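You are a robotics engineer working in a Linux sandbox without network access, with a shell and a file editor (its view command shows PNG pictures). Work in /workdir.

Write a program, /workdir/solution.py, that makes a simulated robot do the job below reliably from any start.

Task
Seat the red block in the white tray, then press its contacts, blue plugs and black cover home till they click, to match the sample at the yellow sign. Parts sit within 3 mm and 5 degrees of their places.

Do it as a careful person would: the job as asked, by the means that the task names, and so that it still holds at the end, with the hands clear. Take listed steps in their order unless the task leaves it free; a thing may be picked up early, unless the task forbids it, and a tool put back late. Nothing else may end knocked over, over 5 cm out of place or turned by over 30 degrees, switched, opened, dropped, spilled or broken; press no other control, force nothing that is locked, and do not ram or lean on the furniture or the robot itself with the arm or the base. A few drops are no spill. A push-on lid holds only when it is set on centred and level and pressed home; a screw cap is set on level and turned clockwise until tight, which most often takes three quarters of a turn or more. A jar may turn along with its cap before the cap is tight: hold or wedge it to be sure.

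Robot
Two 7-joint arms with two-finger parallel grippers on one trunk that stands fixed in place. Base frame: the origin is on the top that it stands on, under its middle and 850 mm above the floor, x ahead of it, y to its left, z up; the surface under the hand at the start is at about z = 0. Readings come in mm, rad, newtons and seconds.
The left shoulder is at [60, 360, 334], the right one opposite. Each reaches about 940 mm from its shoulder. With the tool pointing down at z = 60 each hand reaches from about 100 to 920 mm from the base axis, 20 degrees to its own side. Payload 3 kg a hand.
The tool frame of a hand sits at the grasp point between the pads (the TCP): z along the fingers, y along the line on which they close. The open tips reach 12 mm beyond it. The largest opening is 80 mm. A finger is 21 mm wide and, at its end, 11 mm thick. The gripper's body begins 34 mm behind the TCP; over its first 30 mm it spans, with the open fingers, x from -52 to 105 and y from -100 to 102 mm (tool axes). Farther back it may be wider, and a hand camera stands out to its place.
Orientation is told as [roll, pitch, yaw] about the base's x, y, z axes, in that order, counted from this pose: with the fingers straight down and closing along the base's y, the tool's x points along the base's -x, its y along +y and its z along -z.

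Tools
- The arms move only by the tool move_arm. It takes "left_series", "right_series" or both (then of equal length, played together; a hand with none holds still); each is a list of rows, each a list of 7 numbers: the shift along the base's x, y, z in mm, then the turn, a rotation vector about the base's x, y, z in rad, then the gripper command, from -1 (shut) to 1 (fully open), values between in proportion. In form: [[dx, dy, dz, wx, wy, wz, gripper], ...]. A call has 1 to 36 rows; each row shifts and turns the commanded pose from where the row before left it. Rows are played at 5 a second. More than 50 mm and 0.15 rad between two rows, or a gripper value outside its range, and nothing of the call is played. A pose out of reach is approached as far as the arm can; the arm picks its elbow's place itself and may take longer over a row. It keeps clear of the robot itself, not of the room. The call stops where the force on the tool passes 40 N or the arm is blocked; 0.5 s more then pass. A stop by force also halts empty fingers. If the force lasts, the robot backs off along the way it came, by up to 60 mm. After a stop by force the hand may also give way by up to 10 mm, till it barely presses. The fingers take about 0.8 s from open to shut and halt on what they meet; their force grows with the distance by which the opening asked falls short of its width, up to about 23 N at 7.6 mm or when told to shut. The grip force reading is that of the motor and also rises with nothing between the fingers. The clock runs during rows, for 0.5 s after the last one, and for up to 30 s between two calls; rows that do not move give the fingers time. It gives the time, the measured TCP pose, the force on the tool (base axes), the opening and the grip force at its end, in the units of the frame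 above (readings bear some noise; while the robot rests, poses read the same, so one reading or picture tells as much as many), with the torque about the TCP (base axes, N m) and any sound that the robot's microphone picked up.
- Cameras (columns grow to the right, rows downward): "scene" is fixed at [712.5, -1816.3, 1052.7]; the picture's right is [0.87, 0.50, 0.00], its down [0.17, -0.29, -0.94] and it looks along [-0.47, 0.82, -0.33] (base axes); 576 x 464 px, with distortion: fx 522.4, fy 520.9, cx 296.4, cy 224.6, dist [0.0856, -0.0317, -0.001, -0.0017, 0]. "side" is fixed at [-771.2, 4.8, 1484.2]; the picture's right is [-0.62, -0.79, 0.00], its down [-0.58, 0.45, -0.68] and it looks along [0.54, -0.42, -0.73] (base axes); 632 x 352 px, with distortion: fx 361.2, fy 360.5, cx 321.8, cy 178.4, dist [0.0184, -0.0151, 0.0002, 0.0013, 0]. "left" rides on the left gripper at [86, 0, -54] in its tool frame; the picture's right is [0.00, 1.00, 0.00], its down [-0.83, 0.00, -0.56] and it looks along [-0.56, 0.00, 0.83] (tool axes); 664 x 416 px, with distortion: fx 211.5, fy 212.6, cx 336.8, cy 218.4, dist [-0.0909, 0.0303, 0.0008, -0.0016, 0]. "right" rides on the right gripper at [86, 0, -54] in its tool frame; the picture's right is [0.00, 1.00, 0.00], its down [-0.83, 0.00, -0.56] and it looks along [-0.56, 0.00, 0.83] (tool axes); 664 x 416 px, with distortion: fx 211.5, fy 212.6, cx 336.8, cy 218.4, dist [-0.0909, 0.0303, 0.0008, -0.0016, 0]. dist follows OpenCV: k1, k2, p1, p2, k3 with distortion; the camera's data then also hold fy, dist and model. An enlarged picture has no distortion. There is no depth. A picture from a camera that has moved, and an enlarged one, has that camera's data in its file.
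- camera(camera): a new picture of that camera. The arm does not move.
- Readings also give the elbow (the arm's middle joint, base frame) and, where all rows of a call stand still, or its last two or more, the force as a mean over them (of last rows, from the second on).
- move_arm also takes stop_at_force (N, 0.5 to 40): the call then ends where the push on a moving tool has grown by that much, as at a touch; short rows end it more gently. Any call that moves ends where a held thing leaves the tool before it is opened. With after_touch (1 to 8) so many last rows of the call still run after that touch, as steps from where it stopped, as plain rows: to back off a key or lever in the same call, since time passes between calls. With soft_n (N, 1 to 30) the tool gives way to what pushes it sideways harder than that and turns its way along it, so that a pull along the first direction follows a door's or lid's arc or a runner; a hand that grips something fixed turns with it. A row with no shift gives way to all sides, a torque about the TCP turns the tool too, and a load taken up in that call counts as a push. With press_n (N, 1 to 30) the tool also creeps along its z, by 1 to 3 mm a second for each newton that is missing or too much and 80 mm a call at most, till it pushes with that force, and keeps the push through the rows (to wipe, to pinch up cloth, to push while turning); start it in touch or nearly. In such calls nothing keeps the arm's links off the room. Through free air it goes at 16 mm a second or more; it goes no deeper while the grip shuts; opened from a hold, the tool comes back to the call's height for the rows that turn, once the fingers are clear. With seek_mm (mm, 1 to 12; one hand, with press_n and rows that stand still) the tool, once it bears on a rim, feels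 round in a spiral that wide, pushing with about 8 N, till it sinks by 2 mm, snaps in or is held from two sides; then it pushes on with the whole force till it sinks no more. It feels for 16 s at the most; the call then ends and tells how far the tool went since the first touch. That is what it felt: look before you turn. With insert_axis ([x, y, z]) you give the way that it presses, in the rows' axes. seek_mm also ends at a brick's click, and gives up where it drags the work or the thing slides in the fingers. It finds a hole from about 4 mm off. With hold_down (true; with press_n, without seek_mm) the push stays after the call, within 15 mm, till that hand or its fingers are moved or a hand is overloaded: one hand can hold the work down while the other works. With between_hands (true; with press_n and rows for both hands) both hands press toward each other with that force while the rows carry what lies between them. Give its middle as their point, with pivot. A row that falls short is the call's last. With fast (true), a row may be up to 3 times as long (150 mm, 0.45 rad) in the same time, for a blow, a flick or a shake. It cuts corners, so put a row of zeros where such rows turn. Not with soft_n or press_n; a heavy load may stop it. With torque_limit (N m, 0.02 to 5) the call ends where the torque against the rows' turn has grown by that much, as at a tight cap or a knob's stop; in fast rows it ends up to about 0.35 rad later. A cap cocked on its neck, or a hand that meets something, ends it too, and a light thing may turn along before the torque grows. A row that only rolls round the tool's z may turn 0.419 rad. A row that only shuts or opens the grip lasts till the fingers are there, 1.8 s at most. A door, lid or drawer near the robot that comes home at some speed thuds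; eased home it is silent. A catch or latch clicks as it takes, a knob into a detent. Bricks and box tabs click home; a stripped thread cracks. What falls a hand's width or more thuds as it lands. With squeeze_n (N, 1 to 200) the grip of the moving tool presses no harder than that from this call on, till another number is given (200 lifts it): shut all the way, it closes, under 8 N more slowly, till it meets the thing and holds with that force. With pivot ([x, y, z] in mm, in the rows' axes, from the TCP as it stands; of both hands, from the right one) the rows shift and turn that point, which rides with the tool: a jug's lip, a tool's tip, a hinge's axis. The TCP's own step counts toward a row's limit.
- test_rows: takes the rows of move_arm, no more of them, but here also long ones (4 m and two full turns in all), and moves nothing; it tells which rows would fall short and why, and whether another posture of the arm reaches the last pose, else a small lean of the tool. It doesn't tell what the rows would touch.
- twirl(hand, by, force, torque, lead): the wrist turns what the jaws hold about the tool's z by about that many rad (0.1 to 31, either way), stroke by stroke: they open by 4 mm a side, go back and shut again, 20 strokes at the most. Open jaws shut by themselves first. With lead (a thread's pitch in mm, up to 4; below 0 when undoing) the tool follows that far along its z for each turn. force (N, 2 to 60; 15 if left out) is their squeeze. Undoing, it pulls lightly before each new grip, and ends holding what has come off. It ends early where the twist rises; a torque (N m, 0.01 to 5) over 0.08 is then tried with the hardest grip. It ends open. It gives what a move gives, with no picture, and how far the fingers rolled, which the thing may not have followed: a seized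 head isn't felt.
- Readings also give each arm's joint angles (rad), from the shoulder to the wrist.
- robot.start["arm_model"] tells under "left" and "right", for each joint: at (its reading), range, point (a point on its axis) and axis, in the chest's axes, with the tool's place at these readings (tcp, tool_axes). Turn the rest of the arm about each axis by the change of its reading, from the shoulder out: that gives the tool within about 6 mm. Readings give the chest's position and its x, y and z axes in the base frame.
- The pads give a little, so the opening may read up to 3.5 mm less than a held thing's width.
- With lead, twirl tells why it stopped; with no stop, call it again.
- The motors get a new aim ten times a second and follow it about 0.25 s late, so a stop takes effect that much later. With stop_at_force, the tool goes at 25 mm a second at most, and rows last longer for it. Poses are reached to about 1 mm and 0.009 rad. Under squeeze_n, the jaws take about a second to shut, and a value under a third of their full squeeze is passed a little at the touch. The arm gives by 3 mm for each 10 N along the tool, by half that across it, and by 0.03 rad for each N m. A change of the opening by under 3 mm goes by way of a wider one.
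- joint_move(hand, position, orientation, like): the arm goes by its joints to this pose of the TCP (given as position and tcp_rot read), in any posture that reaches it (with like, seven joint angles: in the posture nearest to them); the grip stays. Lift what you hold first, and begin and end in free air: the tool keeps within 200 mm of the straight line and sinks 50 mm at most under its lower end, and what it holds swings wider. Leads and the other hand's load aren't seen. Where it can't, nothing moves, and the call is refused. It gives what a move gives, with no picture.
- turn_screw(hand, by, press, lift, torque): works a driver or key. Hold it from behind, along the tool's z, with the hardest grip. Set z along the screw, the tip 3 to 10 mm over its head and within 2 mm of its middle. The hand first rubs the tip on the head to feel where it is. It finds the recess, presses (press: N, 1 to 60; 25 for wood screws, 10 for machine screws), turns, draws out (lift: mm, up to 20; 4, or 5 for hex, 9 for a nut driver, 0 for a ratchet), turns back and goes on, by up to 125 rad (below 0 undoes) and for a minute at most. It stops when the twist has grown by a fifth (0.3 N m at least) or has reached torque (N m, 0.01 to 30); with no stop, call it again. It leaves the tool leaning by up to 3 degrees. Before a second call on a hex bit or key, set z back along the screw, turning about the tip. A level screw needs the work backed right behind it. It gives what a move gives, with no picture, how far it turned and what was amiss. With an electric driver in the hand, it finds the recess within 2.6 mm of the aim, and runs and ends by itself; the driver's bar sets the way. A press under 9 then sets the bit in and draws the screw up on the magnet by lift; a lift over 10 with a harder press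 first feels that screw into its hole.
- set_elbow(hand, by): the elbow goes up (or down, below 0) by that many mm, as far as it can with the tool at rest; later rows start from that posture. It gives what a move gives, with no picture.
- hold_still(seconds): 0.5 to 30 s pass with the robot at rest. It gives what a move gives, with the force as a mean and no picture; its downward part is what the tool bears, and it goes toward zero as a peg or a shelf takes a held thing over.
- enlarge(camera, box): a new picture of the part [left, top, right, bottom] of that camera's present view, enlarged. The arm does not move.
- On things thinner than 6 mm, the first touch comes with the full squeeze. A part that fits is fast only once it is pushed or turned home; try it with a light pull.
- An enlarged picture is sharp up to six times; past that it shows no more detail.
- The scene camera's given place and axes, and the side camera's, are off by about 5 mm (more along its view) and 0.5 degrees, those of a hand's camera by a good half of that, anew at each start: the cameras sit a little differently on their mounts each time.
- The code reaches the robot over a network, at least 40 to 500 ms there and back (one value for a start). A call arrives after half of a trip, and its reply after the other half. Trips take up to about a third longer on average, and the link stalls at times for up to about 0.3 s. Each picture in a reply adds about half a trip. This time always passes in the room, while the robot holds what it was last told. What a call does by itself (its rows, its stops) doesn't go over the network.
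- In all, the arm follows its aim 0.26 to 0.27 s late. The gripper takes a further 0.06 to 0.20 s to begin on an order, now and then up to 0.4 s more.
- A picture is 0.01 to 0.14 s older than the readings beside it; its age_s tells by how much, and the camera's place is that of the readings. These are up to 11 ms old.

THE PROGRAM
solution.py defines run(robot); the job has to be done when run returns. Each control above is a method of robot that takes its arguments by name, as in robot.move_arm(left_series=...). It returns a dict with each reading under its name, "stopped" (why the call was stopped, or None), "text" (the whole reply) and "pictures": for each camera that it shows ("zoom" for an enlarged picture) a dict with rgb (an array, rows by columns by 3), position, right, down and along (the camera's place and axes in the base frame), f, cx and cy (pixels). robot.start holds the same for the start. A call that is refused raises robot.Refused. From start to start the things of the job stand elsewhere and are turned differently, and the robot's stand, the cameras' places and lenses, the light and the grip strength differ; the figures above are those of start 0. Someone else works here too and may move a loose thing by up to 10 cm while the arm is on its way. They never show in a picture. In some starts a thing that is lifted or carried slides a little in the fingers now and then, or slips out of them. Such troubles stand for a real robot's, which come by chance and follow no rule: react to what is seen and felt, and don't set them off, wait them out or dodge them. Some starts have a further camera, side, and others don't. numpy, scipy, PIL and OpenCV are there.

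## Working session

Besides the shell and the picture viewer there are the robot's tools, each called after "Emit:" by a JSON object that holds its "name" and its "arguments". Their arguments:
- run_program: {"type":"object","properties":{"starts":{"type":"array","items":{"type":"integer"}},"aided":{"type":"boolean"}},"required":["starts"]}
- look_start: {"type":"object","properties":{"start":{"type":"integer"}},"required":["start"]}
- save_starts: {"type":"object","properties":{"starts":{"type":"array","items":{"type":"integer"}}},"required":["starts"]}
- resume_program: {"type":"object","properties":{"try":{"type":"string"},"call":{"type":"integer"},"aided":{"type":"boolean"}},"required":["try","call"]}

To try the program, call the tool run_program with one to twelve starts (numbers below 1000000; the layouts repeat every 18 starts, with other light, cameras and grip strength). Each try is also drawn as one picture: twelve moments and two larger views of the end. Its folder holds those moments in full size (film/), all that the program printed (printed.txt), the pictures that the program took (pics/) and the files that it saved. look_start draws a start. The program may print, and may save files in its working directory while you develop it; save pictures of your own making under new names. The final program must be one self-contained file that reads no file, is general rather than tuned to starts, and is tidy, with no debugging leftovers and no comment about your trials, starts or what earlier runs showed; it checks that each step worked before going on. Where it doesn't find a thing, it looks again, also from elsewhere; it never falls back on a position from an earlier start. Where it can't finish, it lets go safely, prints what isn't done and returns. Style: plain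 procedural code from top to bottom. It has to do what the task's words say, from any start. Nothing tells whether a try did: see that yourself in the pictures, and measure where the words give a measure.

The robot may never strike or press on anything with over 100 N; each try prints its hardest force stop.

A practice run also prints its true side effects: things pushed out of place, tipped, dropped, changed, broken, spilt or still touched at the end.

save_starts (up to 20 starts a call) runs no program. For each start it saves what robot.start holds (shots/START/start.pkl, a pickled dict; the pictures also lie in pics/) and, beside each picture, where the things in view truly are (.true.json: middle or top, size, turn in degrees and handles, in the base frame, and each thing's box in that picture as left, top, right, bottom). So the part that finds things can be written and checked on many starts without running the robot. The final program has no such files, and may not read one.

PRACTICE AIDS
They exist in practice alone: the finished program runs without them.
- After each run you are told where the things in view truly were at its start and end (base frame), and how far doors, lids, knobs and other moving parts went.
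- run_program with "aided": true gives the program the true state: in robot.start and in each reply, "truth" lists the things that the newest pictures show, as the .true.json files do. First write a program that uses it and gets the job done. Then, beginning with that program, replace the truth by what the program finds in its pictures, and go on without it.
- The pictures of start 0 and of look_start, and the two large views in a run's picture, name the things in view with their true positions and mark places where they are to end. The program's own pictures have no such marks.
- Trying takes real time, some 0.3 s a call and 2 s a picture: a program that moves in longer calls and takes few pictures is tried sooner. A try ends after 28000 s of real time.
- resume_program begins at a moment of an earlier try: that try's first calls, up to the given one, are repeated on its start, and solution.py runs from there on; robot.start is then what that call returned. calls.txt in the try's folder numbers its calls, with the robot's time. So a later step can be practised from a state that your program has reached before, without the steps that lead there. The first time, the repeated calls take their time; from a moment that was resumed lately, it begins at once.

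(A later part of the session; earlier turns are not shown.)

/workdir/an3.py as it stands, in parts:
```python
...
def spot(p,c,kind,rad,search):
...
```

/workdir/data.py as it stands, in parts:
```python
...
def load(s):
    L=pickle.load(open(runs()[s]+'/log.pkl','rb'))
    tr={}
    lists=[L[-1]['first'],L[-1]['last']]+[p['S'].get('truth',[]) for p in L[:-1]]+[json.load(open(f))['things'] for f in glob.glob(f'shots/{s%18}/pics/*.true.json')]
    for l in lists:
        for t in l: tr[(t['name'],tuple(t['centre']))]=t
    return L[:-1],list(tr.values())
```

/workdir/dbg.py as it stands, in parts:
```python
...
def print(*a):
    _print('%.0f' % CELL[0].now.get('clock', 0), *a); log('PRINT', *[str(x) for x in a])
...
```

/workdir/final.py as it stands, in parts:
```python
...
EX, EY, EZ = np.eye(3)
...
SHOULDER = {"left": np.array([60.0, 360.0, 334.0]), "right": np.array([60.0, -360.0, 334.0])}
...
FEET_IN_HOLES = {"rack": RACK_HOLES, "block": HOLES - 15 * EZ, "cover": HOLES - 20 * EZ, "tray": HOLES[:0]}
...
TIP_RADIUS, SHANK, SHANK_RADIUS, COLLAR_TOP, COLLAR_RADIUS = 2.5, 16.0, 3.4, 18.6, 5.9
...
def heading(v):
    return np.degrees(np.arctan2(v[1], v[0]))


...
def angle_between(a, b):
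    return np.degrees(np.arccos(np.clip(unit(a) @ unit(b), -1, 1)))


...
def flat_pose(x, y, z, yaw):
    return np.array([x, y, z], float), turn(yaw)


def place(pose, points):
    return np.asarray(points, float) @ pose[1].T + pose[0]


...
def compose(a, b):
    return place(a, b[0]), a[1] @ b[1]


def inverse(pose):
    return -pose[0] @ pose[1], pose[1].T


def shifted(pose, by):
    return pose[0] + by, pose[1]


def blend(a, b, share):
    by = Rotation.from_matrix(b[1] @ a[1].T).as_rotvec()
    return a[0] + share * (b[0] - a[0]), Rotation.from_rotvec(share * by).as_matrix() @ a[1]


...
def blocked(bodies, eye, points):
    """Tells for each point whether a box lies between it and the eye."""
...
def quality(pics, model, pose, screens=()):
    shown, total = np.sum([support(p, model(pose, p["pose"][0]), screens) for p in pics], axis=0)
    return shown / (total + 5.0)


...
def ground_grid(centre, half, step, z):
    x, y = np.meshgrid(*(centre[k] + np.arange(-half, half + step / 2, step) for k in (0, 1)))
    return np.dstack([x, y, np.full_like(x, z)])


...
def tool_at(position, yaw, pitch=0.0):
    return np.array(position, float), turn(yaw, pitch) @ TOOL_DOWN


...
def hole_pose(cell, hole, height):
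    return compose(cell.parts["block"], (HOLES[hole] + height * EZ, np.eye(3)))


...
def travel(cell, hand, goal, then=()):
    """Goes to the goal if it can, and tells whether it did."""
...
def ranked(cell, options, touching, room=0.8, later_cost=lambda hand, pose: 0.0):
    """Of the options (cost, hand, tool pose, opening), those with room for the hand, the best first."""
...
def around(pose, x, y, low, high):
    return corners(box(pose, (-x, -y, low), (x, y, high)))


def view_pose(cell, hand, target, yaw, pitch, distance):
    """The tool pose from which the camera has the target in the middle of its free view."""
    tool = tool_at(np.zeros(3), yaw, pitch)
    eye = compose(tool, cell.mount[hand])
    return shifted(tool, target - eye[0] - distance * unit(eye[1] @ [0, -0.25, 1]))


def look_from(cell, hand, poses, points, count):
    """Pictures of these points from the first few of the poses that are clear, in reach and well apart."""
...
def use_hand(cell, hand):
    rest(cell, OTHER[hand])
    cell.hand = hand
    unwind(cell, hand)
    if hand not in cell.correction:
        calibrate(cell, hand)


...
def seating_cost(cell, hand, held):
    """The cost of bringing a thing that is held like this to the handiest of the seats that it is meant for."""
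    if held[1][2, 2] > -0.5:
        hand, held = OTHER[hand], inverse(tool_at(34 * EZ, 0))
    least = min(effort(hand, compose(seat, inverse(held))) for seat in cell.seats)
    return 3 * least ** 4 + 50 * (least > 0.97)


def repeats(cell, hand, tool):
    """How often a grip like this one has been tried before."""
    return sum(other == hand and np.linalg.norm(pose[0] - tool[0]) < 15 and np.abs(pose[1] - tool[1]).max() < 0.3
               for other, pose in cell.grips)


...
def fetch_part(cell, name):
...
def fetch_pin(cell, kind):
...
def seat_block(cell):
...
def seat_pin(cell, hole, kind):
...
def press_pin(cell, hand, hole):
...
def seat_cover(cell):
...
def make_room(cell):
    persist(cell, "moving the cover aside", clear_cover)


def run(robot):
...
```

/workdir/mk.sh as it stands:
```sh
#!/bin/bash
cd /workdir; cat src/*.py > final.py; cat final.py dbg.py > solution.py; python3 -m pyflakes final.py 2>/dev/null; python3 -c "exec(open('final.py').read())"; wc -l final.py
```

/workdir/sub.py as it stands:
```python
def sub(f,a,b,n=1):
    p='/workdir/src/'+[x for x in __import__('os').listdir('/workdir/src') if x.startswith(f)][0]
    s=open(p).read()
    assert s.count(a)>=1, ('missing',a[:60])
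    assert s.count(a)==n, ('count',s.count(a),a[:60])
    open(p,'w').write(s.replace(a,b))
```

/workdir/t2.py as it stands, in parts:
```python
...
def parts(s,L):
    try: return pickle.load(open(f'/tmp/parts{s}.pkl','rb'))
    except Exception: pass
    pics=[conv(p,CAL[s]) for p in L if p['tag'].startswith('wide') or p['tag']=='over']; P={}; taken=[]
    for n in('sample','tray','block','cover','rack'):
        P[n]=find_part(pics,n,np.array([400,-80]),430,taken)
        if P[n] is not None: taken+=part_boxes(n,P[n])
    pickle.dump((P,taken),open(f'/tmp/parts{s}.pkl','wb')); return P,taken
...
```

```bash
cd /workdir && cp -r src src_026 && cat > e16.py <<'E'
from sub import sub
sub('c','''    feet += [foot for name, pose in bases for foot in place(pose, FEET_IN_HOLES[name]) if np.abs(foot - centre)[:2].max() < half]
''','''    feet += [foot for name, pose in bases for foot in place(pose, FEET_IN_HOLES[name])
             if np.abs(foot - centre)[:2].max() < half]
''')
sub('d','''    return np.array([np.hypot(*way[:2]), heading(way), way[2], *Rotation.from_matrix(lean).as_rotvec(degrees=True)[:2], twist])
''','''    lean_x, lean_y, _ = Rotation.from_matrix(lean).as_rotvec(degrees=True)
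    return np.array([np.hypot(*way[:2]), heading(way), way[2], lean_x, lean_y, twist])
''')
sub('d','''    """Moves through these poses and tells whether the move was stopped.

    The arm's play is mostly random, so the next move makes up for only a part of what this one missed.
    """
''','''    """Moves through these poses, checks that the load is still held, and tells whether the move was stopped."""
''')
sub('d','''    missed = stopped or "press_n" in options or np.linalg.norm(tool[0] - poses[-1][0]) > 4 or angle_between(tool[1][:, 0], poses[-1][1][:, 0]) > 2
    cell.aimed[hand] = tool if missed else blend(poses[-1], tool, 0.4)
''','''    missed = np.linalg.norm(tool[0] - poses[-1][0]) > 4 or angle_between(tool[1][:, 0], poses[-1][1][:, 0]) > 2
    cell.aimed[hand] = tool if stopped or missed or "press_n" in options else blend(poses[-1], tool, 0.4)
''')
sub('d','''            heapq.heappush(queue, (cost + 3 * load ** 4 + turning / 120 + crossing / 15 + 3 * (hand != cell.hand), index, False))
''','''            cost += 3 * load ** 4 + turning / 120 + crossing / 15 + 3 * (hand != cell.hand)
            heapq.heappush(queue, (cost, index, False))
''')
sub('e','''    return (abs(x) < z) & (-0.8 * z < y) & (y < 0.5 * z) & ~blocked([(pose, half + 5) for pose, half in screens], eye[0], points)
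''','''    hidden = blocked([(pose, half + 5) for pose, half in screens], eye[0], points)
    return (abs(x) < z) & (-0.8 * z < y) & (y < 0.5 * z) & ~hidden
''')
sub('e','''    for twist, pitch, back, side in itertools.product(range(-135, 181, 45), (0, -20, 20), (90, 30, 140), (60, -60, 0, 130, -130)):
''','''    for twist, pitch, back, side in itertools.product(
            range(-135, 181, 45), (0, -20, 20), (90, 30, 140), (60, -60, 0, 130, -130)):
''')
sub('e','''        for pic in look_from(cell, "right", [view_pose(cell, "right", spot[0], yaw, 14, 480)], around(spot, 260, 470, 0, 0), 1):
''','''        view = view_pose(cell, "right", spot[0], yaw, 14, 480)
        for pic in look_from(cell, "right", [view], around(spot, 260, 470, 0, 0), 1):
''')
sub('f','''            yield 8 - opening / 3 + 2 * lift, tool_at([*spot[:2], max(13.3, spot[2] + 7 + lift)], heading(pose[1][:, 2])), opening
''','''            tool = tool_at([*spot[:2], max(13.3, spot[2] + 7 + lift)], heading(pose[1][:, 2]))
            yield 8 - opening / 3 + 2 * lift, tool, opening
''')
sub('f','''def part_grasps(name, pose):
''','''def part_grasps(name, pose):
    """Ways to grip the block or the cover by its long sides, as (cost, tool pose, opening)."""
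''')
sub('f','''def pin_grasps(kind, pose):
''','''def pin_grasps(kind, pose):
    """Ways to grip a lying pin by its shank or a standing one by its head, as (cost, tool pose, opening)."""
''')
sub('f','''    options = [(cost + 4 * repeats(cell, hand, tool), hand, tool, opening)
               for cost, tool, opening in (pin_grasps if name in PIN_LENGTH else part_grasps)(name, pose) for hand in SHOULDER]
    for hand, tool, opening in ranked(cell, options, pose, 0.8, lambda hand, tool: seating_cost(cell, hand, compose(inverse(tool), pose))):
''','''    grasps = pin_grasps(name, pose) if name in PIN_LENGTH else part_grasps(name, pose)
    options = [(cost + 4 * repeats(cell, hand, tool), hand, tool, opening)
               for cost, tool, opening in grasps for hand in SHOULDER]
    for hand, tool, opening in ranked(cell, options, pose, 0.8,
                                      lambda hand, tool: seating_cost(cell, hand, compose(inverse(tool), pose))):
''')
sub('f','''    score, offset = max(((quality([last], model, shifted(found, by)), by) for by in ground_grid((0, 0), 2.5, 0.5, 0.0).reshape(-1, 3)),
                        key=lambda option: option[0])
    if score < 0.28:
''','''    offset = max(ground_grid((0, 0), 2.5, 0.5, 0.0).reshape(-1, 3), key=lambda by: quality([last], model, shifted(found, by)))
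    if quality([last], model, shifted(found, offset)) < 0.28:
''')
sub('f','''    cell.load[hand] = SimpleNamespace(name=name, pose=(lined @ position * [1, 0, 1], lined @ rotation), width=measured, home=home)
''','''    held = lined @ position * [1, 0, 1], lined @ rotation
    cell.load[hand] = SimpleNamespace(name=name, pose=held, width=measured, home=home)
''')
sub('f','''        pose = cell.parts.get("cover")
        if pose is None or any(ranked(SimpleNamespace(**dict(vars(later), pins=[])), [
                (cost, hand, tool, opening) for cost, tool, opening in part_grasps("cover", pose) if cost < 5 for hand in SHOULDER], pose)):
            return
''','''        if "cover" not in cell.parts:
            return
        easy = [(cost, hand, tool, opening)
                for cost, tool, opening in part_grasps("cover", cell.parts["cover"]) if cost < 5 for hand in SHOULDER]
        if any(ranked(SimpleNamespace(**dict(vars(later), pins=[])), easy, cell.parts["cover"])):
            return
''')
sub('f','''    if not any(travel(cell, hand, shifted(tool, 56 * EZ), [tool]) for _, tool, _ in ranked(cell, options, cell.parts["block"], -1.5)):
''','''    choices = ranked(cell, options, cell.parts["block"], -1.5)
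    if not any(travel(cell, hand, shifted(tool, 56 * EZ), [tool]) for _, tool, _ in choices):
''')
sub('f','''    head = compose(hole_pose(cell, hole, PIN_LENGTH[cell.seated[hole]] - SHANK), flat_pose(0, 0, 0, 0))
''','''    head = hole_pose(cell, hole, PIN_LENGTH[cell.seated[hole]] - SHANK)
''')
sub('f','''def fetch_part(cell, name):
''','''def fetch_part(cell, name):
    """Finds and grips the block or the cover, and gives the hand that holds it."""
''')
sub('f','''def fetch_pin(cell, kind):
''','''def fetch_pin(cell, kind):
    """Finds and grips a loose pin of this kind, and gives the hand that holds it."""
''')
sub('f','''def seat_block(cell):
''','''def seat_block(cell):
    """Sets the block into the tray's pocket, key dot to key dot, and checks that it sits flat."""
''')
sub('f','''def seat_pin(cell, hole, kind):
''','''def seat_pin(cell, hole, kind):
    """Pushes a pin of this kind into this hole of the block till it clicks."""
''')
sub('f','''def press_pin(cell, hand, hole):
''','''def press_pin(cell, hand, hole):
    """Presses a pin that is in its hole home with the shut fingers."""
''')
sub('f','''def seat_cover(cell):
''','''def seat_cover(cell):
    """Lays the cover over the pins, presses it home and checks that it sits flat."""
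''')
sub('f','''def make_room(cell):
''','''def make_room(cell):
    """The job goes on even if the cover could not be moved aside."""
''')
sub('f','''    except (Trouble, cell.robot.Refused) as trouble:
''','''    except (Trouble, cell.robot.Refused, LookupError, ValueError, cv2.error) as trouble:
''')
sub('f','''def run(robot):
    cell = SimpleNamespace(
        robot=robot, now={}, aimed={}, opening={hand: 80.0 for hand in SHOULDER}, hand="right", load={}, clicks=0,
        mount={}, photos={hand: 0 for hand in SHOULDER}, correction={}, area=None, outskirts=[], surveys=0, lost=None,
        searches=0, tried=[], in_vain=[], grips=[], misses=0, parts={}, pins=[], pattern=[], seated={}, seats=[], vacated=[],
        base_doubted=False, joined=False, covered=False)
''','''def run(robot):
    cell = SimpleNamespace(
        # the robot and its cameras
        robot=robot, now={}, aimed={}, opening={hand: 80.0 for hand in SHOULDER}, hand="right", load={}, clicks=0,
        mount={}, photos={hand: 0 for hand in SHOULDER}, correction={},
        # what has been seen
        area=None, outskirts=[], parts={}, pins=[], pattern=[], lost=None, base_doubted=False,
        # what has been attempted
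        surveys=0, searches=0, tried=[], in_vain=[], grips=[], misses=0,
        # how far the job has come
        seats=[], vacated=[], joined=False, seated={}, covered=False)
''')
sub('e','''def use_hand(cell, hand):
''','''def use_hand(cell, hand):
    """Makes this the hand at work: the other goes to rest, and this one's camera is checked once."""
''')
E
python3 e16.py && ./mk.sh && diff <(cat src_026/*.py) final.py | grep -c '^[<>]'; python3 - <<'E'
import symtable,builtins
s=open('/workdir/final.py').read(); top=symtable.symtable(s,'f','exec'); G={x.get_name() for x in top.get_symbols() if x.is_assigned() or x.is_imported() or x.is_namespace()}
def walk(t):
    for x in t.get_symbols():
        if x.is_global() and x.is_referenced() and x.get_name() not in G and not hasattr(builtins,x.get_name()): print('undefined',t.get_name(),x.get_name())
    for c in t.get_children(): walk(c)
walk(top)
E
```

```text
1609 final.py
80
```

Emit:
{"name": "run_program", "arguments": {"starts": [364,375,369,371,372,373,374,377,360,382,393,400], "aided": true}}

```text
start 364: the program ran to its end; ended at 643 s after 354 calls; force stops 0; side effects: none; picture: runs/027_start364/film.png
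truly, at the start (base frame, mm): white tray middle [350.0, -232.0, 12.0], turned 167.0 degrees; red block middle [346.0, -447.0, 12.0], turned 77.0 degrees; silver contact middle [250.0, -343.0, 21.0], turned -62.0 degrees; gold contact middle [149.0, -70.0, 21.0], turned 9.0 degrees; silver contact middle [394.0, -351.0, 21.0], turned -26.0 degrees; blue plug middle [194.0, -92.0, 19.0], turned 66.0 degrees; blue plug middle [170.0, -12.0, 19.0], turned -164.0 degrees; silver contact middle [176.0, -261.0, 21.0], turned 126.0 degrees; silver contact middle [183.0, -163.0, 6.0], turned -94.0 degrees; gold contact middle [267.0, -115.0, 21.0], turned 86.0 degrees; black cover middle [362.0, -63.0, 10.0], turned 27.0 degrees; hopper lid middle [49.0, -613.0, 140.0], turned to -0.0 degrees (shut 0.0, open 112.0); contact rack middle [235.0, -170.0, 10.0], turned 90.0 degrees; backlight button middle [140.0, -683.0, 34.0], slid to -0.0 (shut 0.0, open 4.0)
truly, at the end (base frame, mm): white tray middle [350.0, -232.0, 12.0], turned 168.0 degrees; red block middle [351.0, -233.0, 27.0], turned 168.0 degrees; silver contact middle [390.0, -229.0, 44.0], turned -15.0 degrees; gold contact middle [366.0, -223.0, 44.0], turned 102.0 degrees; silver contact middle [360.0, -248.0, 44.0], turned -70.0 degrees; blue plug middle [317.0, -213.0, 42.0], turned 114.0 degrees; blue plug middle [385.0, -253.0, 42.0], turned 110.0 degrees; silver contact middle [341.0, -218.0, 44.0], turned 70.0 degrees; silver contact middle [336.0, -243.0, 44.0], turned -98.0 degrees; gold contact middle [311.0, -237.0, 44.0], turned 73.0 degrees; black cover middle [351.0, -233.0, 40.0], turned -12.0 degrees; hand press lever middle [444.0, 865.0, 278.0], turned to -0.0 degrees (shut 0.0, open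 72.0); hand press ram middle [470.0, 820.0, 153.0], slid to 0.0 (shut 0.0, open 22.0)
truly, parts that move: hopper lid turns from 0 (shut) to 112 (open) degrees: -0 at the start, -0 to -0 on the way, -0 at the end; backlight button slides from 0 (shut) to 4 (open) mm: -0 at the start, -0 to -0 on the way, -0 at the end; hand press lever turns from 0 (shut) to 72 (open) degrees: -0 at the start, -0 to -0 on the way, -0 at the end; hand press ram slides from 0 (shut) to 22 (open) mm: 0 at the start, 0 to 0 on the way, 0 at the end; steel stud slides from 0 (shut) to 6 (open) mm: 0 at the start, 0 to 0 on the way, 0 at the end
363 silver pin 7: the fingers did not close on it
643 Done.
real 1526 cpu 169 pics 79 clicks 9

start 375: the program ran to its end; ended at 464 s after 280 calls; force stops 0; side effects: none; picture: runs/027_start375/film.png
truly, at the start (base frame, mm): white tray middle [456.0, 52.0, 12.0], turned 140.0 degrees; red block middle [578.0, -87.0, 12.0], turned -147.0 degrees; silver contact middle [461.0, -178.0, 21.0], turned -90.0 degrees; gold contact middle [289.0, -31.0, 6.0], turned 125.0 degrees; silver contact middle [545.0, -36.0, 21.0], turned 41.0 degrees; silver contact middle [391.0, -59.0, 25.0], turned 135.0 degrees; gold contact middle [483.0, -68.0, 21.0], turned -89.0 degrees; black cover middle [345.0, 172.0, 10.0], turned -59.0 degrees; hopper lid middle [539.0, -470.0, 140.0], turned to -0.0 degrees (shut 0.0, open 112.0); contact rack middle [357.0, -25.0, 10.0], turned 135.0 degrees; backlight button middle [653.0, -455.0, 34.0], slid to -0.0 (shut 0.0, open 4.0)
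truly, at the end (base frame, mm): white tray middle [456.0, 52.0, 12.0], turned 140.0 degrees; red block middle [456.0, 52.0, 27.0], turned 140.0 degrees; silver contact middle [455.0, 70.0, 44.0], turned -71.0 degrees; gold contact middle [420.0, 67.0, 44.0], turned 86.0 degrees; silver contact middle [458.0, 34.0, 44.0], turned -14.0 degrees; blue plug middle [436.0, 86.0, 42.0], turned -78.0 degrees; blue plug middle [477.0, 18.0, 42.0], turned 135.0 degrees; silver contact middle [493.0, 37.0, 44.0], turned 139.0 degrees; silver contact middle [439.0, 51.0, 44.0], turned -87.0 degrees; gold contact middle [474.0, 53.0, 44.0], turned 6.0 degrees; black cover middle [456.0, 52.0, 40.0], turned -40.0 degrees; hopper lid middle [539.0, -470.0, 140.0], turned to -0.0 degrees (shut 0.0, open 112.0); backlight button middle [653.0, -455.0, 34.0], slid to -0.0 (shut 0.0, open 4.0)
truly, parts that move: hopper lid turns from 0 (shut) to 112 (open) degrees: -0 at the start, -0 to -0 on the way, -0 at the end; backlight button slides from 0 (shut) to 4 (open) mm: -0 at the start, -0 to -0 on the way, -0 at the end
464 Done.
real 1171 cpu 121 pics 63 clicks 9

start 369: the program ran to its end; ended at 473 s after 247 calls; force stops 0; side effects: none; picture: runs/027_start369/film.png
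truly, at the start (base frame, mm): white tray middle [469.0, 75.0, 12.0], turned 146.0 degrees; red block middle [571.0, -37.0, 12.0], turned -136.0 degrees; silver contact middle [408.0, -139.0, 21.0], turned -84.0 degrees; gold contact middle [382.0, -67.0, 21.0], turned 33.0 degrees; silver contact middle [452.0, -119.0, 21.0], turned 159.0 degrees; blue plug middle [257.0, 38.0, 19.0], turned 78.0 degrees; blue plug middle [275.0, 69.0, 19.0], turned -30.0 degrees; silver contact middle [406.0, -93.0, 21.0], turned 111.0 degrees; silver contact middle [330.0, -94.0, 21.0], turned 50.0 degrees; gold contact middle [347.0, 123.0, 21.0], turned -62.0 degrees; black cover middle [383.0, 217.0, 10.0], turned -46.0 degrees; hopper lid middle [574.0, -434.0, 140.0], turned to -0.0 degrees (shut 0.0, open 112.0); contact rack middle [392.0, 11.0, 10.0], turned 135.0 degrees; backlight button middle [688.0, -420.0, 34.0], slid to -0.0 (shut 0.0, open 4.0)
truly, at the end (base frame, mm): white tray middle [469.0, 75.0, 12.0], turned 146.0 degrees; red block middle [469.0, 75.0, 27.0], turned 146.0 degrees; silver contact middle [452.0, 72.0, 44.0], turned -9.0 degrees; gold contact middle [487.0, 79.0, 44.0], turned 15.0 degrees; silver contact middle [507.0, 65.0, 44.0], turned -174.0 degrees; blue plug middle [445.0, 107.0, 42.0], turned 76.0 degrees; blue plug middle [493.0, 44.0, 42.0], turned -64.0 degrees; silver contact middle [466.0, 93.0, 44.0], turned -151.0 degrees; silver contact middle [473.0, 58.0, 44.0], turned -16.0 degrees; gold contact middle [431.0, 86.0, 44.0], turned -37.0 degrees; black cover middle [469.0, 75.0, 40.0], turned -34.0 degrees; hopper lid middle [574.0, -434.0, 140.0], turned to -0.0 degrees (shut 0.0, open 112.0); backlight button middle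 [688.0, -420.0, 34.0], slid to -0.0 (shut 0.0, open 4.0)
truly, parts that move: hopper lid turns from 0 (shut) to 112 (open) degrees: -0 at the start, -0 to -0 on the way, -0 at the end; backlight button slides from 0 (shut) to 4 (open) mm: -0 at the start, -0 to -0 on the way, -0 at the end
473 Done.
real 1059 cpu 113 pics 56 clicks 9

start 371: the program ran to its end; ended at 447 s after 302 calls; force stops 0; side effects: none; picture: runs/027_start371/film.png
truly, at the start (base frame, mm): white tray middle [432.0, 63.0, 12.0], turned -64.0 degrees; red block middle [575.0, -137.0, 12.0], turned -102.0 degrees; silver contact middle [507.0, -75.0, 21.0], turned -33.0 degrees; gold contact middle [262.0, 12.0, 21.0], turned -150.0 degrees; silver contact middle [310.0, -60.0, 21.0], turned -79.0 degrees; blue plug middle [339.0, 40.0, 19.0], turned -127.0 degrees; blue plug middle [299.0, 198.0, 19.0], turned 34.0 degrees; silver contact middle [391.0, -59.0, 25.0], turned 135.0 degrees; silver contact middle [532.0, -5.0, 21.0], turned -55.0 degrees; gold contact middle [243.0, -103.0, 21.0], turned -80.0 degrees; black cover middle [345.0, 148.0, 10.0], turned -136.0 degrees; hopper lid middle [539.0, -470.0, 140.0], turned to -0.0 degrees (shut 0.0, open 112.0); contact rack middle [357.0, -25.0, 10.0], turned 135.0 degrees; backlight button middle [653.0, -455.0, 34.0], slid to -0.0 (shut 0.0, open 4.0); straight pin middle [434.0, -581.0, 110.0], turned -177.0 degrees; straight pin middle [434.0, -584.0, 110.0], turned -180.0 degrees
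truly, at the end (base frame, mm): white tray middle [432.0, 63.0, 12.0], turned -64.0 degrees; red block middle [432.0, 63.0, 27.0], turned -64.0 degrees; silver contact middle [427.0, 46.0, 44.0], turned -23.0 degrees; gold contact middle [416.0, 68.0, 44.0], turned -64.0 degrees; silver contact middle [449.0, 57.0, 44.0], turned -85.0 degrees; blue plug middle [438.0, 24.0, 42.0], turned -100.0 degrees; blue plug middle [271.0, 217.0, 6.0], turned -42.0 degrees; silver contact middle [405.0, 91.0, 44.0], turned 175.0 degrees; silver contact middle [438.0, 79.0, 44.0], turned -145.0 degrees; gold contact middle [460.0, 35.0, 44.0], turned -84.0 degrees; black cover middle [360.0, 179.0, 10.0], turned -172.0 degrees; hopper lid middle [539.0, -470.0, 140.0], turned to -0.0 degrees (shut 0.0, open 112.0); backlight button middle [653.0, -455.0, 34.0], slid to -0.0 (shut 0.0, open 4.0)
truly, parts that move: hopper lid turns from 0 (shut) to 112 (open) degrees: -0 at the start, -0 to -0 on the way, -0 at the end; backlight button slides from 0 (shut) to 4 (open) mm: -0 at the start, -0 to -0 on the way, -0 at the end
141 moving the cover aside: it slipped out of the fingers
364 blue pin 5: there is no room to take it
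370 blue pin 5: there is no room to take it
376 blue pin 5: there is no room to take it
383 blue pin 5: there is no room to take it
390 blue pin 5: there is no room to take it
397 blue pin 5: there is no room to take it
404 blue pin 5: there is no room to take it
410 blue pin 5: there is no room to take it
417 blue pin 5: there is no room to take it
424 blue pin 5: there is no room to take it
431 blue pin 5: there is no room to take it
437 blue pin 5: there is no room to take it
447 Not done: blue pin 5, cover
real 1167 cpu 172 pics 78 clicks 7

start 372: the program ran to its end; ended at 388 s after 251 calls; force stops 0; side effects: none; picture: runs/027_start372/film.png
truly, at the start (base frame, mm): white tray middle [467.0, 36.0, 12.0], turned 139.0 degrees; red block middle [542.0, -104.0, 12.0], turned -125.0 degrees; silver contact middle [383.0, -191.0, 21.0], turned 150.0 degrees; gold contact middle [309.0, -36.0, 21.0], turned -2.0 degrees; silver contact middle [437.0, -36.0, 21.0], turned 76.0 degrees; blue plug middle [186.0, 105.0, 19.0], turned -72.0 degrees; blue plug middle [242.0, 7.0, 19.0], turned -9.0 degrees; silver contact middle [463.0, -64.0, 21.0], turned -175.0 degrees; silver contact middle [346.0, -102.0, 21.0], turned -75.0 degrees; gold contact middle [266.0, -86.0, 21.0], turned 104.0 degrees; black cover middle [337.0, 160.0, 10.0], turned -166.0 degrees; hopper lid middle [539.0, -470.0, 140.0], turned to -0.0 degrees (shut 0.0, open 112.0); backlight button middle [653.0, -455.0, 34.0], slid to -0.0 (shut 0.0, open 4.0); bent pin middle [419.0, -556.0, 110.0], turned 45.0 degrees; straight pin middle [415.0, -567.0, 110.0], turned 100.0 degrees; straight pin middle [434.0, -581.0, 110.0], turned -177.0 degrees
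truly, at the end (base frame, mm): white tray middle [467.0, 36.0, 12.0], turned 139.0 degrees; red block middle [467.0, 36.0, 27.0], turned 139.0 degrees; silver contact middle [503.0, 22.0, 44.0], turned 169.0 degrees; gold contact middle [430.0, 51.0, 44.0], turned 77.0 degrees; silver contact middle [468.0, 19.0, 44.0], turned 36.0 degrees; blue plug middle [487.0, 3.0, 42.0], turned -65.0 degrees; blue plug middle [446.0, 70.0, 42.0], turned -36.0 degrees; silver contact middle [465.0, 54.0, 44.0], turned -150.0 degrees; silver contact middle [449.0, 35.0, 44.0], turned -25.0 degrees; gold contact middle [484.0, 38.0, 44.0], turned -147.0 degrees; black cover middle [467.0, 36.0, 40.0], turned 140.0 degrees; hopper lid middle [539.0, -470.0, 140.0], turned to -0.0 degrees (shut 0.0, open 112.0); backlight button middle [653.0, -455.0, 34.0], slid to -0.0 (shut 0.0, open 4.0)
truly, parts that move: hopper lid turns from 0 (shut) to 112 (open) degrees: -0 at the start, -0 to -0 on the way, -0 at the end; backlight button slides from 0 (shut) to 4 (open) mm: -0 at the start, -0 to -0 on the way, -0 at the end
388 Done.
real 992 cpu 114 pics 57 clicks 9

start 373: the program ran to its end; ended at 428 s after 253 calls; force stops 0; side effects: none; picture: runs/027_start373/film.png
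truly, at the start (base frame, mm): white tray middle [451.0, 45.0, 12.0], turned -38.0 degrees; red block middle [569.0, -141.0, 12.0], turned 70.0 degrees; silver contact middle [519.0, -75.0, 21.0], turned -153.0 degrees; gold contact middle [329.0, -53.0, 21.0], turned 175.0 degrees; silver contact middle [409.0, -48.0, 25.0], turned -152.0 degrees; blue plug middle [220.0, 20.0, 19.0], turned 12.0 degrees; blue plug middle [284.0, 210.0, 19.0], turned 123.0 degrees; silver contact middle [396.0, -10.0, 21.0], turned 116.0 degrees; silver contact middle [369.0, -65.0, 25.0], turned -27.0 degrees; gold contact middle [401.0, -133.0, 21.0], turned -14.0 degrees; black cover middle [356.0, 139.0, 10.0], turned -127.0 degrees; hopper lid middle [539.0, -470.0, 140.0], turned to -0.0 degrees (shut 0.0, open 112.0); contact rack middle [357.0, -25.0, 10.0], turned 135.0 degrees; backlight button middle [653.0, -455.0, 34.0], slid to -0.0 (shut 0.0, open 4.0)
truly, at the end (base frame, mm): white tray middle [451.0, 45.0, 12.0], turned -38.0 degrees; red block middle [451.0, 46.0, 27.0], turned -38.0 degrees; silver contact middle [414.0, 59.0, 44.0], turned -133.0 degrees; gold contact middle [488.0, 32.0, 44.0], turned -105.0 degrees; silver contact middle [449.0, 63.0, 44.0], turned 154.0 degrees; blue plug middle [473.0, 13.0, 42.0], turned -30.0 degrees; blue plug middle [429.0, 79.0, 42.0], turned 69.0 degrees; silver contact middle [453.0, 28.0, 44.0], turned -178.0 degrees; silver contact middle [469.0, 48.0, 44.0], turned 24.0 degrees; gold contact middle [433.0, 43.0, 44.0], turned 113.0 degrees; black cover middle [451.0, 46.0, 40.0], turned -39.0 degrees; hopper lid middle [539.0, -470.0, 140.0], turned to -0.0 degrees (shut 0.0, open 112.0); backlight button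 middle [653.0, -455.0, 34.0], slid to -0.0 (shut 0.0, open 4.0)
truly, parts that move: hopper lid turns from 0 (shut) to 112 (open) degrees: -0 at the start, -0 to -0 on the way, -0 at the end; backlight button slides from 0 (shut) to 4 (open) mm: -0 at the start, -0 to -0 on the way, -0 at the end
428 Done.
real 1078 cpu 118 pics 57 clicks 9

start 374: the program ran to its end; ended at 460 s after 252 calls; force stops 0; side effects: none; picture: runs/027_start374/film.png
truly, at the start (base frame, mm): white tray middle [464.0, 42.0, 12.0], turned 137.0 degrees; red block middle [555.0, -94.0, 12.0], turned -110.0 degrees; silver contact middle [341.0, -140.0, 21.0], turned 87.0 degrees; gold contact middle [415.0, -9.0, 21.0], turned -32.0 degrees; silver contact middle [344.0, -70.0, 21.0], turned -154.0 degrees; blue plug middle [225.0, -9.0, 19.0], turned 134.0 degrees; silver contact middle [445.0, -52.0, 21.0], turned -72.0 degrees; silver contact middle [293.0, -60.0, 21.0], turned 60.0 degrees; black cover middle [337.0, 136.0, 10.0], turned -61.0 degrees; hopper lid middle [539.0, -470.0, 140.0], turned to -0.0 degrees (shut 0.0, open 112.0); backlight button middle [653.0, -455.0, 34.0], slid to -0.0 (shut 0.0, open 4.0); straight pin middle [451.0, -572.0, 110.0], turned 21.0 degrees; straight pin middle [439.0, -568.0, 110.0], turned 63.0 degrees; straight pin middle [434.0, -581.0, 110.0], turned -177.0 degrees; straight pin middle [434.0, -584.0, 110.0], turned -180.0 degrees; contact rack middle [357.0, -25.0, 10.0], turned 135.0 degrees
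truly, at the end (base frame, mm): white tray middle [464.0, 42.0, 12.0], turned 137.0 degrees; red block middle [464.0, 42.0, 27.0], turned 137.0 degrees; silver contact middle [465.0, 25.0, 44.0], turned 13.0 degrees; gold contact middle [482.0, 43.0, 44.0], turned 74.0 degrees; silver contact middle [447.0, 42.0, 44.0], turned -108.0 degrees; blue plug middle [445.0, 77.0, 42.0], turned 149.0 degrees; blue plug middle [483.0, 8.0, 42.0], turned -143.0 degrees; silver contact middle [500.0, 26.0, 44.0], turned -54.0 degrees; silver contact middle [464.0, 60.0, 44.0], turned 77.0 degrees; gold contact middle [428.0, 59.0, 44.0], turned 67.0 degrees; black cover middle [464.0, 42.0, 40.0], turned -43.0 degrees; hopper lid middle [539.0, -470.0, 140.0], turned to -0.0 degrees (shut 0.0, open 112.0); backlight button middle [653.0, -455.0, 34.0], slid to -0.0 (shut 0.0, open 4.0)
truly, parts that move: hopper lid turns from 0 (shut) to 112 (open) degrees: -0 at the start, -0 to -0 on the way, -0 at the end; backlight button slides from 0 (shut) to 4 (open) mm: -0 at the start, -0 to -0 on the way, -0 at the end
460 Done.
real 1069 cpu 116 pics 57 clicks 9

start 377: the program ran to its end; ended at 395 s after 250 calls; force stops 0; side effects: none; picture: runs/027_start377/film.png
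truly, at the start (base frame, mm): white tray middle [477.0, -71.0, 12.0], turned 135.0 degrees; red block middle [632.0, -219.0, 12.0], turned -179.0 degrees; silver contact middle [485.0, -210.0, 21.0], turned -84.0 degrees; gold contact middle [386.0, -201.0, 21.0], turned -110.0 degrees; silver contact middle [473.0, -159.0, 21.0], turned 44.0 degrees; silver contact middle [340.0, -159.0, 21.0], turned -148.0 degrees; silver contact middle [421.0, -112.0, 21.0], turned 25.0 degrees; gold contact middle [385.0, -76.0, 21.0], turned 132.0 degrees; black cover middle [378.0, 21.0, 10.0], turned -146.0 degrees; hopper lid middle [539.0, -540.0, 140.0], turned to -0.0 degrees (shut 0.0, open 112.0); backlight button middle [653.0, -526.0, 34.0], slid to -0.0 (shut 0.0, open 4.0); straight pin middle [451.0, -642.0, 110.0], turned 21.0 degrees; bent pin middle [419.0, -627.0, 110.0], turned 45.0 degrees; straight pin middle [439.0, -638.0, 110.0], turned 63.0 degrees; straight pin middle [430.0, -642.0, 110.0], turned 72.0 degrees; straight pin middle [423.0, -642.0, 110.0], turned 73.0 degrees
truly, at the end (base frame, mm): white tray middle [477.0, -71.0, 12.0], turned 135.0 degrees; red block middle [477.0, -70.0, 27.0], turned 135.0 degrees; silver contact middle [477.0, -88.0, 44.0], turned -154.0 degrees; gold contact middle [495.0, -70.0, 44.0], turned -40.0 degrees; silver contact middle [477.0, -53.0, 44.0], turned 134.0 degrees; blue plug middle [495.0, -106.0, 42.0], turned -56.0 degrees; blue plug middle [459.0, -35.0, 42.0], turned 10.0 degrees; silver contact middle [513.0, -88.0, 44.0], turned -147.0 degrees; silver contact middle [459.0, -71.0, 44.0], turned 74.0 degrees; gold contact middle [441.0, -53.0, 44.0], turned -138.0 degrees; black cover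 middle [477.0, -70.0, 40.0], turned -45.0 degrees; hopper lid middle [539.0, -540.0, 140.0], turned to -0.0 degrees (shut 0.0, open 112.0); backlight button middle [653.0, -526.0, 34.0], slid to -0.0 (shut 0.0, open 4.0)
truly, parts that move: hopper lid turns from 0 (shut) to 112 (open) degrees: -0 at the start, -0 to -0 on the way, -0 at the end; backlight button slides from 0 (shut) to 4 (open) mm: -0 at the start, -0 to -0 on the way, -0 at the end
394 Done.
real 950 cpu 116 pics 57 clicks 9

start 360: the program ran to its end; ended at 463 s after 280 calls; force stops 0; side effects: none; picture: runs/027_start360/film.png
truly, at the start (base frame, mm): white tray middle [415.0, 71.0, 12.0], turned -27.0 degrees; red block middle [563.0, -60.0, 12.0], turned -141.0 degrees; silver contact middle [505.0, -178.0, 21.0], turned 174.0 degrees; silver contact middle [414.0, -81.0, 25.0], turned 135.0 degrees; silver contact middle [478.0, -161.0, 21.0], turned 143.0 degrees; silver contact middle [401.0, -129.0, 21.0], turned 100.0 degrees; black cover middle [306.0, 226.0, 10.0], turned -55.0 degrees; hopper lid middle [539.0, -470.0, 140.0], turned to -0.0 degrees (shut 0.0, open 112.0); backlight button middle [653.0, -455.0, 34.0], slid to -0.0 (shut 0.0, open 4.0); straight pin middle [451.0, -572.0, 110.0], turned 21.0 degrees; bent pin middle [419.0, -556.0, 110.0], turned 45.0 degrees; straight pin middle [439.0, -568.0, 110.0], turned 63.0 degrees; straight pin middle [430.0, -572.0, 110.0], turned 72.0 degrees; straight pin middle [423.0, -571.0, 110.0], turned 73.0 degrees; straight pin middle [415.0, -567.0, 110.0], turned 100.0 degrees; straight pin middle [434.0, -581.0, 110.0], turned -177.0 degrees
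truly, at the end (base frame, mm): white tray middle [415.0, 71.0, 12.0], turned -27.0 degrees; red block middle [415.0, 71.0, 27.0], turned -27.0 degrees; silver contact middle [421.0, 55.0, 44.0], turned 173.0 degrees; gold contact middle [399.0, 66.0, 44.0], turned -86.0 degrees; silver contact middle [410.0, 88.0, 44.0], turned 48.0 degrees; blue plug middle [443.0, 43.0, 42.0], turned -82.0 degrees; blue plug middle [388.0, 99.0, 42.0], turned 53.0 degrees; silver contact middle [376.0, 77.0, 44.0], turned 158.0 degrees; silver contact middle [432.0, 77.0, 44.0], turned 65.0 degrees; gold contact middle [455.0, 65.0, 44.0], turned -16.0 degrees; black cover middle [415.0, 71.0, 40.0], turned -27.0 degrees; hopper lid middle [539.0, -470.0, 140.0], turned to -0.0 degrees (shut 0.0, open 112.0); backlight button middle [653.0, -455.0, 34.0], slid to -0.0 (shut 0.0, open 4.0)
truly, parts that move: hopper lid turns from 0 (shut) to 112 (open) degrees: -0 at the start, -0 to -0 on the way, -0 at the end; backlight button slides from 0 (shut) to 4 (open) mm: -0 at the start, -0 to -0 on the way, -0 at the end
463 Done.
real 1117 cpu 126 pics 64 clicks 9

start 382: the program ran to its end; ended at 541 s after 334 calls; force stops 0; side effects: none; picture: runs/027_start382/film.png
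truly, at the start (base frame, mm): white tray middle [350.0, -232.0, 12.0], turned 167.0 degrees; red block middle [346.0, -447.0, 12.0], turned 77.0 degrees; silver contact middle [250.0, -343.0, 21.0], turned -62.0 degrees; silver contact middle [394.0, -351.0, 21.0], turned -26.0 degrees; blue plug middle [194.0, -92.0, 19.0], turned 66.0 degrees; blue plug middle [170.0, -12.0, 19.0], turned -164.0 degrees; silver contact middle [176.0, -261.0, 21.0], turned 126.0 degrees; silver contact middle [183.0, -163.0, 6.0], turned -94.0 degrees; gold contact middle [267.0, -115.0, 21.0], turned 86.0 degrees; black cover middle [362.0, -63.0, 10.0], turned 27.0 degrees; contact rack middle [235.0, -170.0, 10.0], turned 90.0 degrees
truly, at the end (base frame, mm): white tray middle [350.0, -232.0, 12.0], turned 168.0 degrees; red block middle [351.0, -233.0, 27.0], turned 168.0 degrees; silver contact middle [336.0, -242.0, 44.0], turned 15.0 degrees; gold contact middle [366.0, -223.0, 44.0], turned 79.0 degrees; silver contact middle [341.0, -218.0, 44.0], turned 7.0 degrees; blue plug middle [317.0, -213.0, 42.0], turned 100.0 degrees; blue plug middle [385.0, -253.0, 42.0], turned 107.0 degrees; silver contact middle [390.0, -229.0, 44.0], turned 163.0 degrees; silver contact middle [360.0, -248.0, 44.0], turned -47.0 degrees; gold contact middle [311.0, -237.0, 44.0], turned 88.0 degrees; black cover middle [351.0, -233.0, 40.0], turned -12.0 degrees; hand press ram middle [470.0, 820.0, 153.0], slid to 0.0 (shut 0.0, open 22.0); steel stud middle [655.0, 770.0, 31.0], slid to 0.0 (shut 0.0, open 6.0)
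truly, parts that move: steel stud slides from 0 (shut) to 6 (open) mm: 0 at the start, 0 to 0 on the way, 0 at the end; hand press ram slides from 0 (shut) to 22 (open) mm: 0 at the start, 0 to 0 on the way, 0 at the end
176 silver pin 1: the arm was stopped on its way
541 Done.
real 1291 cpu 140 pics 67 clicks 9

start 393: the program ran to its end; ended at 595 s after 280 calls; force stops 0; side effects: none; picture: runs/027_start393/film.png
truly, at the start (base frame, mm): white tray middle [456.0, 52.0, 12.0], turned 140.0 degrees; red block middle [578.0, -87.0, 12.0], turned -147.0 degrees; silver contact middle [461.0, -178.0, 21.0], turned -90.0 degrees; gold contact middle [289.0, -31.0, 6.0], turned 125.0 degrees; silver contact middle [545.0, -36.0, 21.0], turned 41.0 degrees; blue plug middle [319.0, -58.0, 19.0], turned -55.0 degrees; blue plug middle [225.0, 68.0, 19.0], turned 147.0 degrees; silver contact middle [391.0, -59.0, 25.0], turned 135.0 degrees; silver contact middle [322.0, 98.0, 21.0], turned -61.0 degrees; gold contact middle [483.0, -68.0, 21.0], turned -89.0 degrees; black cover middle [345.0, 172.0, 10.0], turned -59.0 degrees; hopper lid middle [539.0, -470.0, 140.0], turned to -0.0 degrees (shut 0.0, open 112.0); backlight button middle [653.0, -455.0, 34.0], slid to -0.0 (shut 0.0, open 4.0); contact rack middle [357.0, -25.0, 10.0], turned 135.0 degrees
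truly, at the end (base frame, mm): white tray middle [455.0, 51.0, 12.0], turned 139.0 degrees; red block middle [455.0, 51.0, 27.0], turned 139.0 degrees; silver contact middle [454.0, 68.0, 44.0], turned -71.0 degrees; gold contact middle [419.0, 66.0, 44.0], turned 84.0 degrees; silver contact middle [492.0, 36.0, 44.0], turned 61.0 degrees; blue plug middle [435.0, 85.0, 42.0], turned -80.0 degrees; blue plug middle [475.0, 17.0, 42.0], turned 136.0 degrees; silver contact middle [457.0, 33.0, 44.0], turned 64.0 degrees; silver contact middle [438.0, 49.0, 44.0], turned -86.0 degrees; gold contact middle [473.0, 52.0, 44.0], turned 10.0 degrees; black cover middle [455.0, 51.0, 40.0], turned -41.0 degrees; hopper lid middle [539.0, -470.0, 140.0], turned to -0.0 degrees (shut 0.0, open 112.0); backlight button middle [653.0, -455.0, 34.0], slid to -0.0 (shut 0.0, open 4.0)
truly, parts that move: hopper lid turns from 0 (shut) to 112 (open) degrees: -0 at the start, -0 to -0 on the way, -0 at the end; backlight button slides from 0 (shut) to 4 (open) mm: -0 at the start, -0 to -0 on the way, -0 at the end
595 Done.
real 1272 cpu 121 pics 63 clicks 9

start 400: the program ran to its end; ended at 586 s after 318 calls; force stops 0; side effects: none; picture: runs/027_start400/film.png
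truly, at the start (base frame, mm): white tray middle [350.0, -232.0, 12.0], turned 167.0 degrees; red block middle [346.0, -447.0, 12.0], turned 77.0 degrees; silver contact middle [250.0, -343.0, 21.0], turned -62.0 degrees; gold contact middle [149.0, -70.0, 21.0], turned 9.0 degrees; silver contact middle [394.0, -351.0, 21.0], turned -26.0 degrees; blue plug middle [194.0, -92.0, 19.0], turned 66.0 degrees; blue plug middle [170.0, -12.0, 19.0], turned -164.0 degrees; silver contact middle [176.0, -261.0, 21.0], turned 126.0 degrees; silver contact middle [183.0, -163.0, 6.0], turned -94.0 degrees; gold contact middle [267.0, -115.0, 21.0], turned 86.0 degrees; black cover middle [362.0, -63.0, 10.0], turned 27.0 degrees; hopper lid middle [49.0, -613.0, 140.0], turned to -0.0 degrees (shut 0.0, open 112.0); backlight button middle [140.0, -683.0, 34.0], slid to -0.0 (shut 0.0, open 4.0); contact rack middle [235.0, -170.0, 10.0], turned 90.0 degrees
truly, at the end (base frame, mm): white tray middle [350.0, -232.0, 12.0], turned 167.0 degrees; red block middle [351.0, -233.0, 27.0], turned 167.0 degrees; silver contact middle [341.0, -218.0, 44.0], turned -89.0 degrees; gold contact middle [366.0, -223.0, 44.0], turned -16.0 degrees; silver contact middle [336.0, -242.0, 44.0], turned -7.0 degrees; blue plug middle [317.0, -213.0, 42.0], turned 81.0 degrees; blue plug middle [385.0, -253.0, 42.0], turned 109.0 degrees; silver contact middle [390.0, -229.0, 44.0], turned 142.0 degrees; silver contact middle [360.0, -248.0, 44.0], turned -45.0 degrees; gold contact middle [311.0, -237.0, 44.0], turned 73.0 degrees; black cover middle [351.0, -233.0, 40.0], turned -12.0 degrees; hand press lever middle [444.0, 865.0, 278.0], turned to -0.0 degrees (shut 0.0, open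 72.0); hand press ram middle [470.0, 820.0, 153.0], slid to 0.0 (shut 0.0, open 22.0); steel stud middle [655.0, 770.0, 31.0], slid to 0.0 (shut 0.0, open 6.0)
truly, parts that move: hopper lid turns from 0 (shut) to 112 (open) degrees: -0 at the start, -0 to -0 on the way, -0 at the end; backlight button slides from 0 (shut) to 4 (open) mm: -0 at the start, -0 to -0 on the way, -0 at the end; hand press lever turns from 0 (shut) to 72 (open) degrees: -0 at the start, -0 to -0 on the way, -0 at the end; steel stud slides from 0 (shut) to 6 (open) mm: 0 at the start, 0 to 0 on the way, 0 at the end; hand press ram slides from 0 (shut) to 22 (open) mm: 0 at the start, 0 to 0 on the way, 0 at the end
586 Done.
real 1349 cpu 137 pics 65 clicks 9
```

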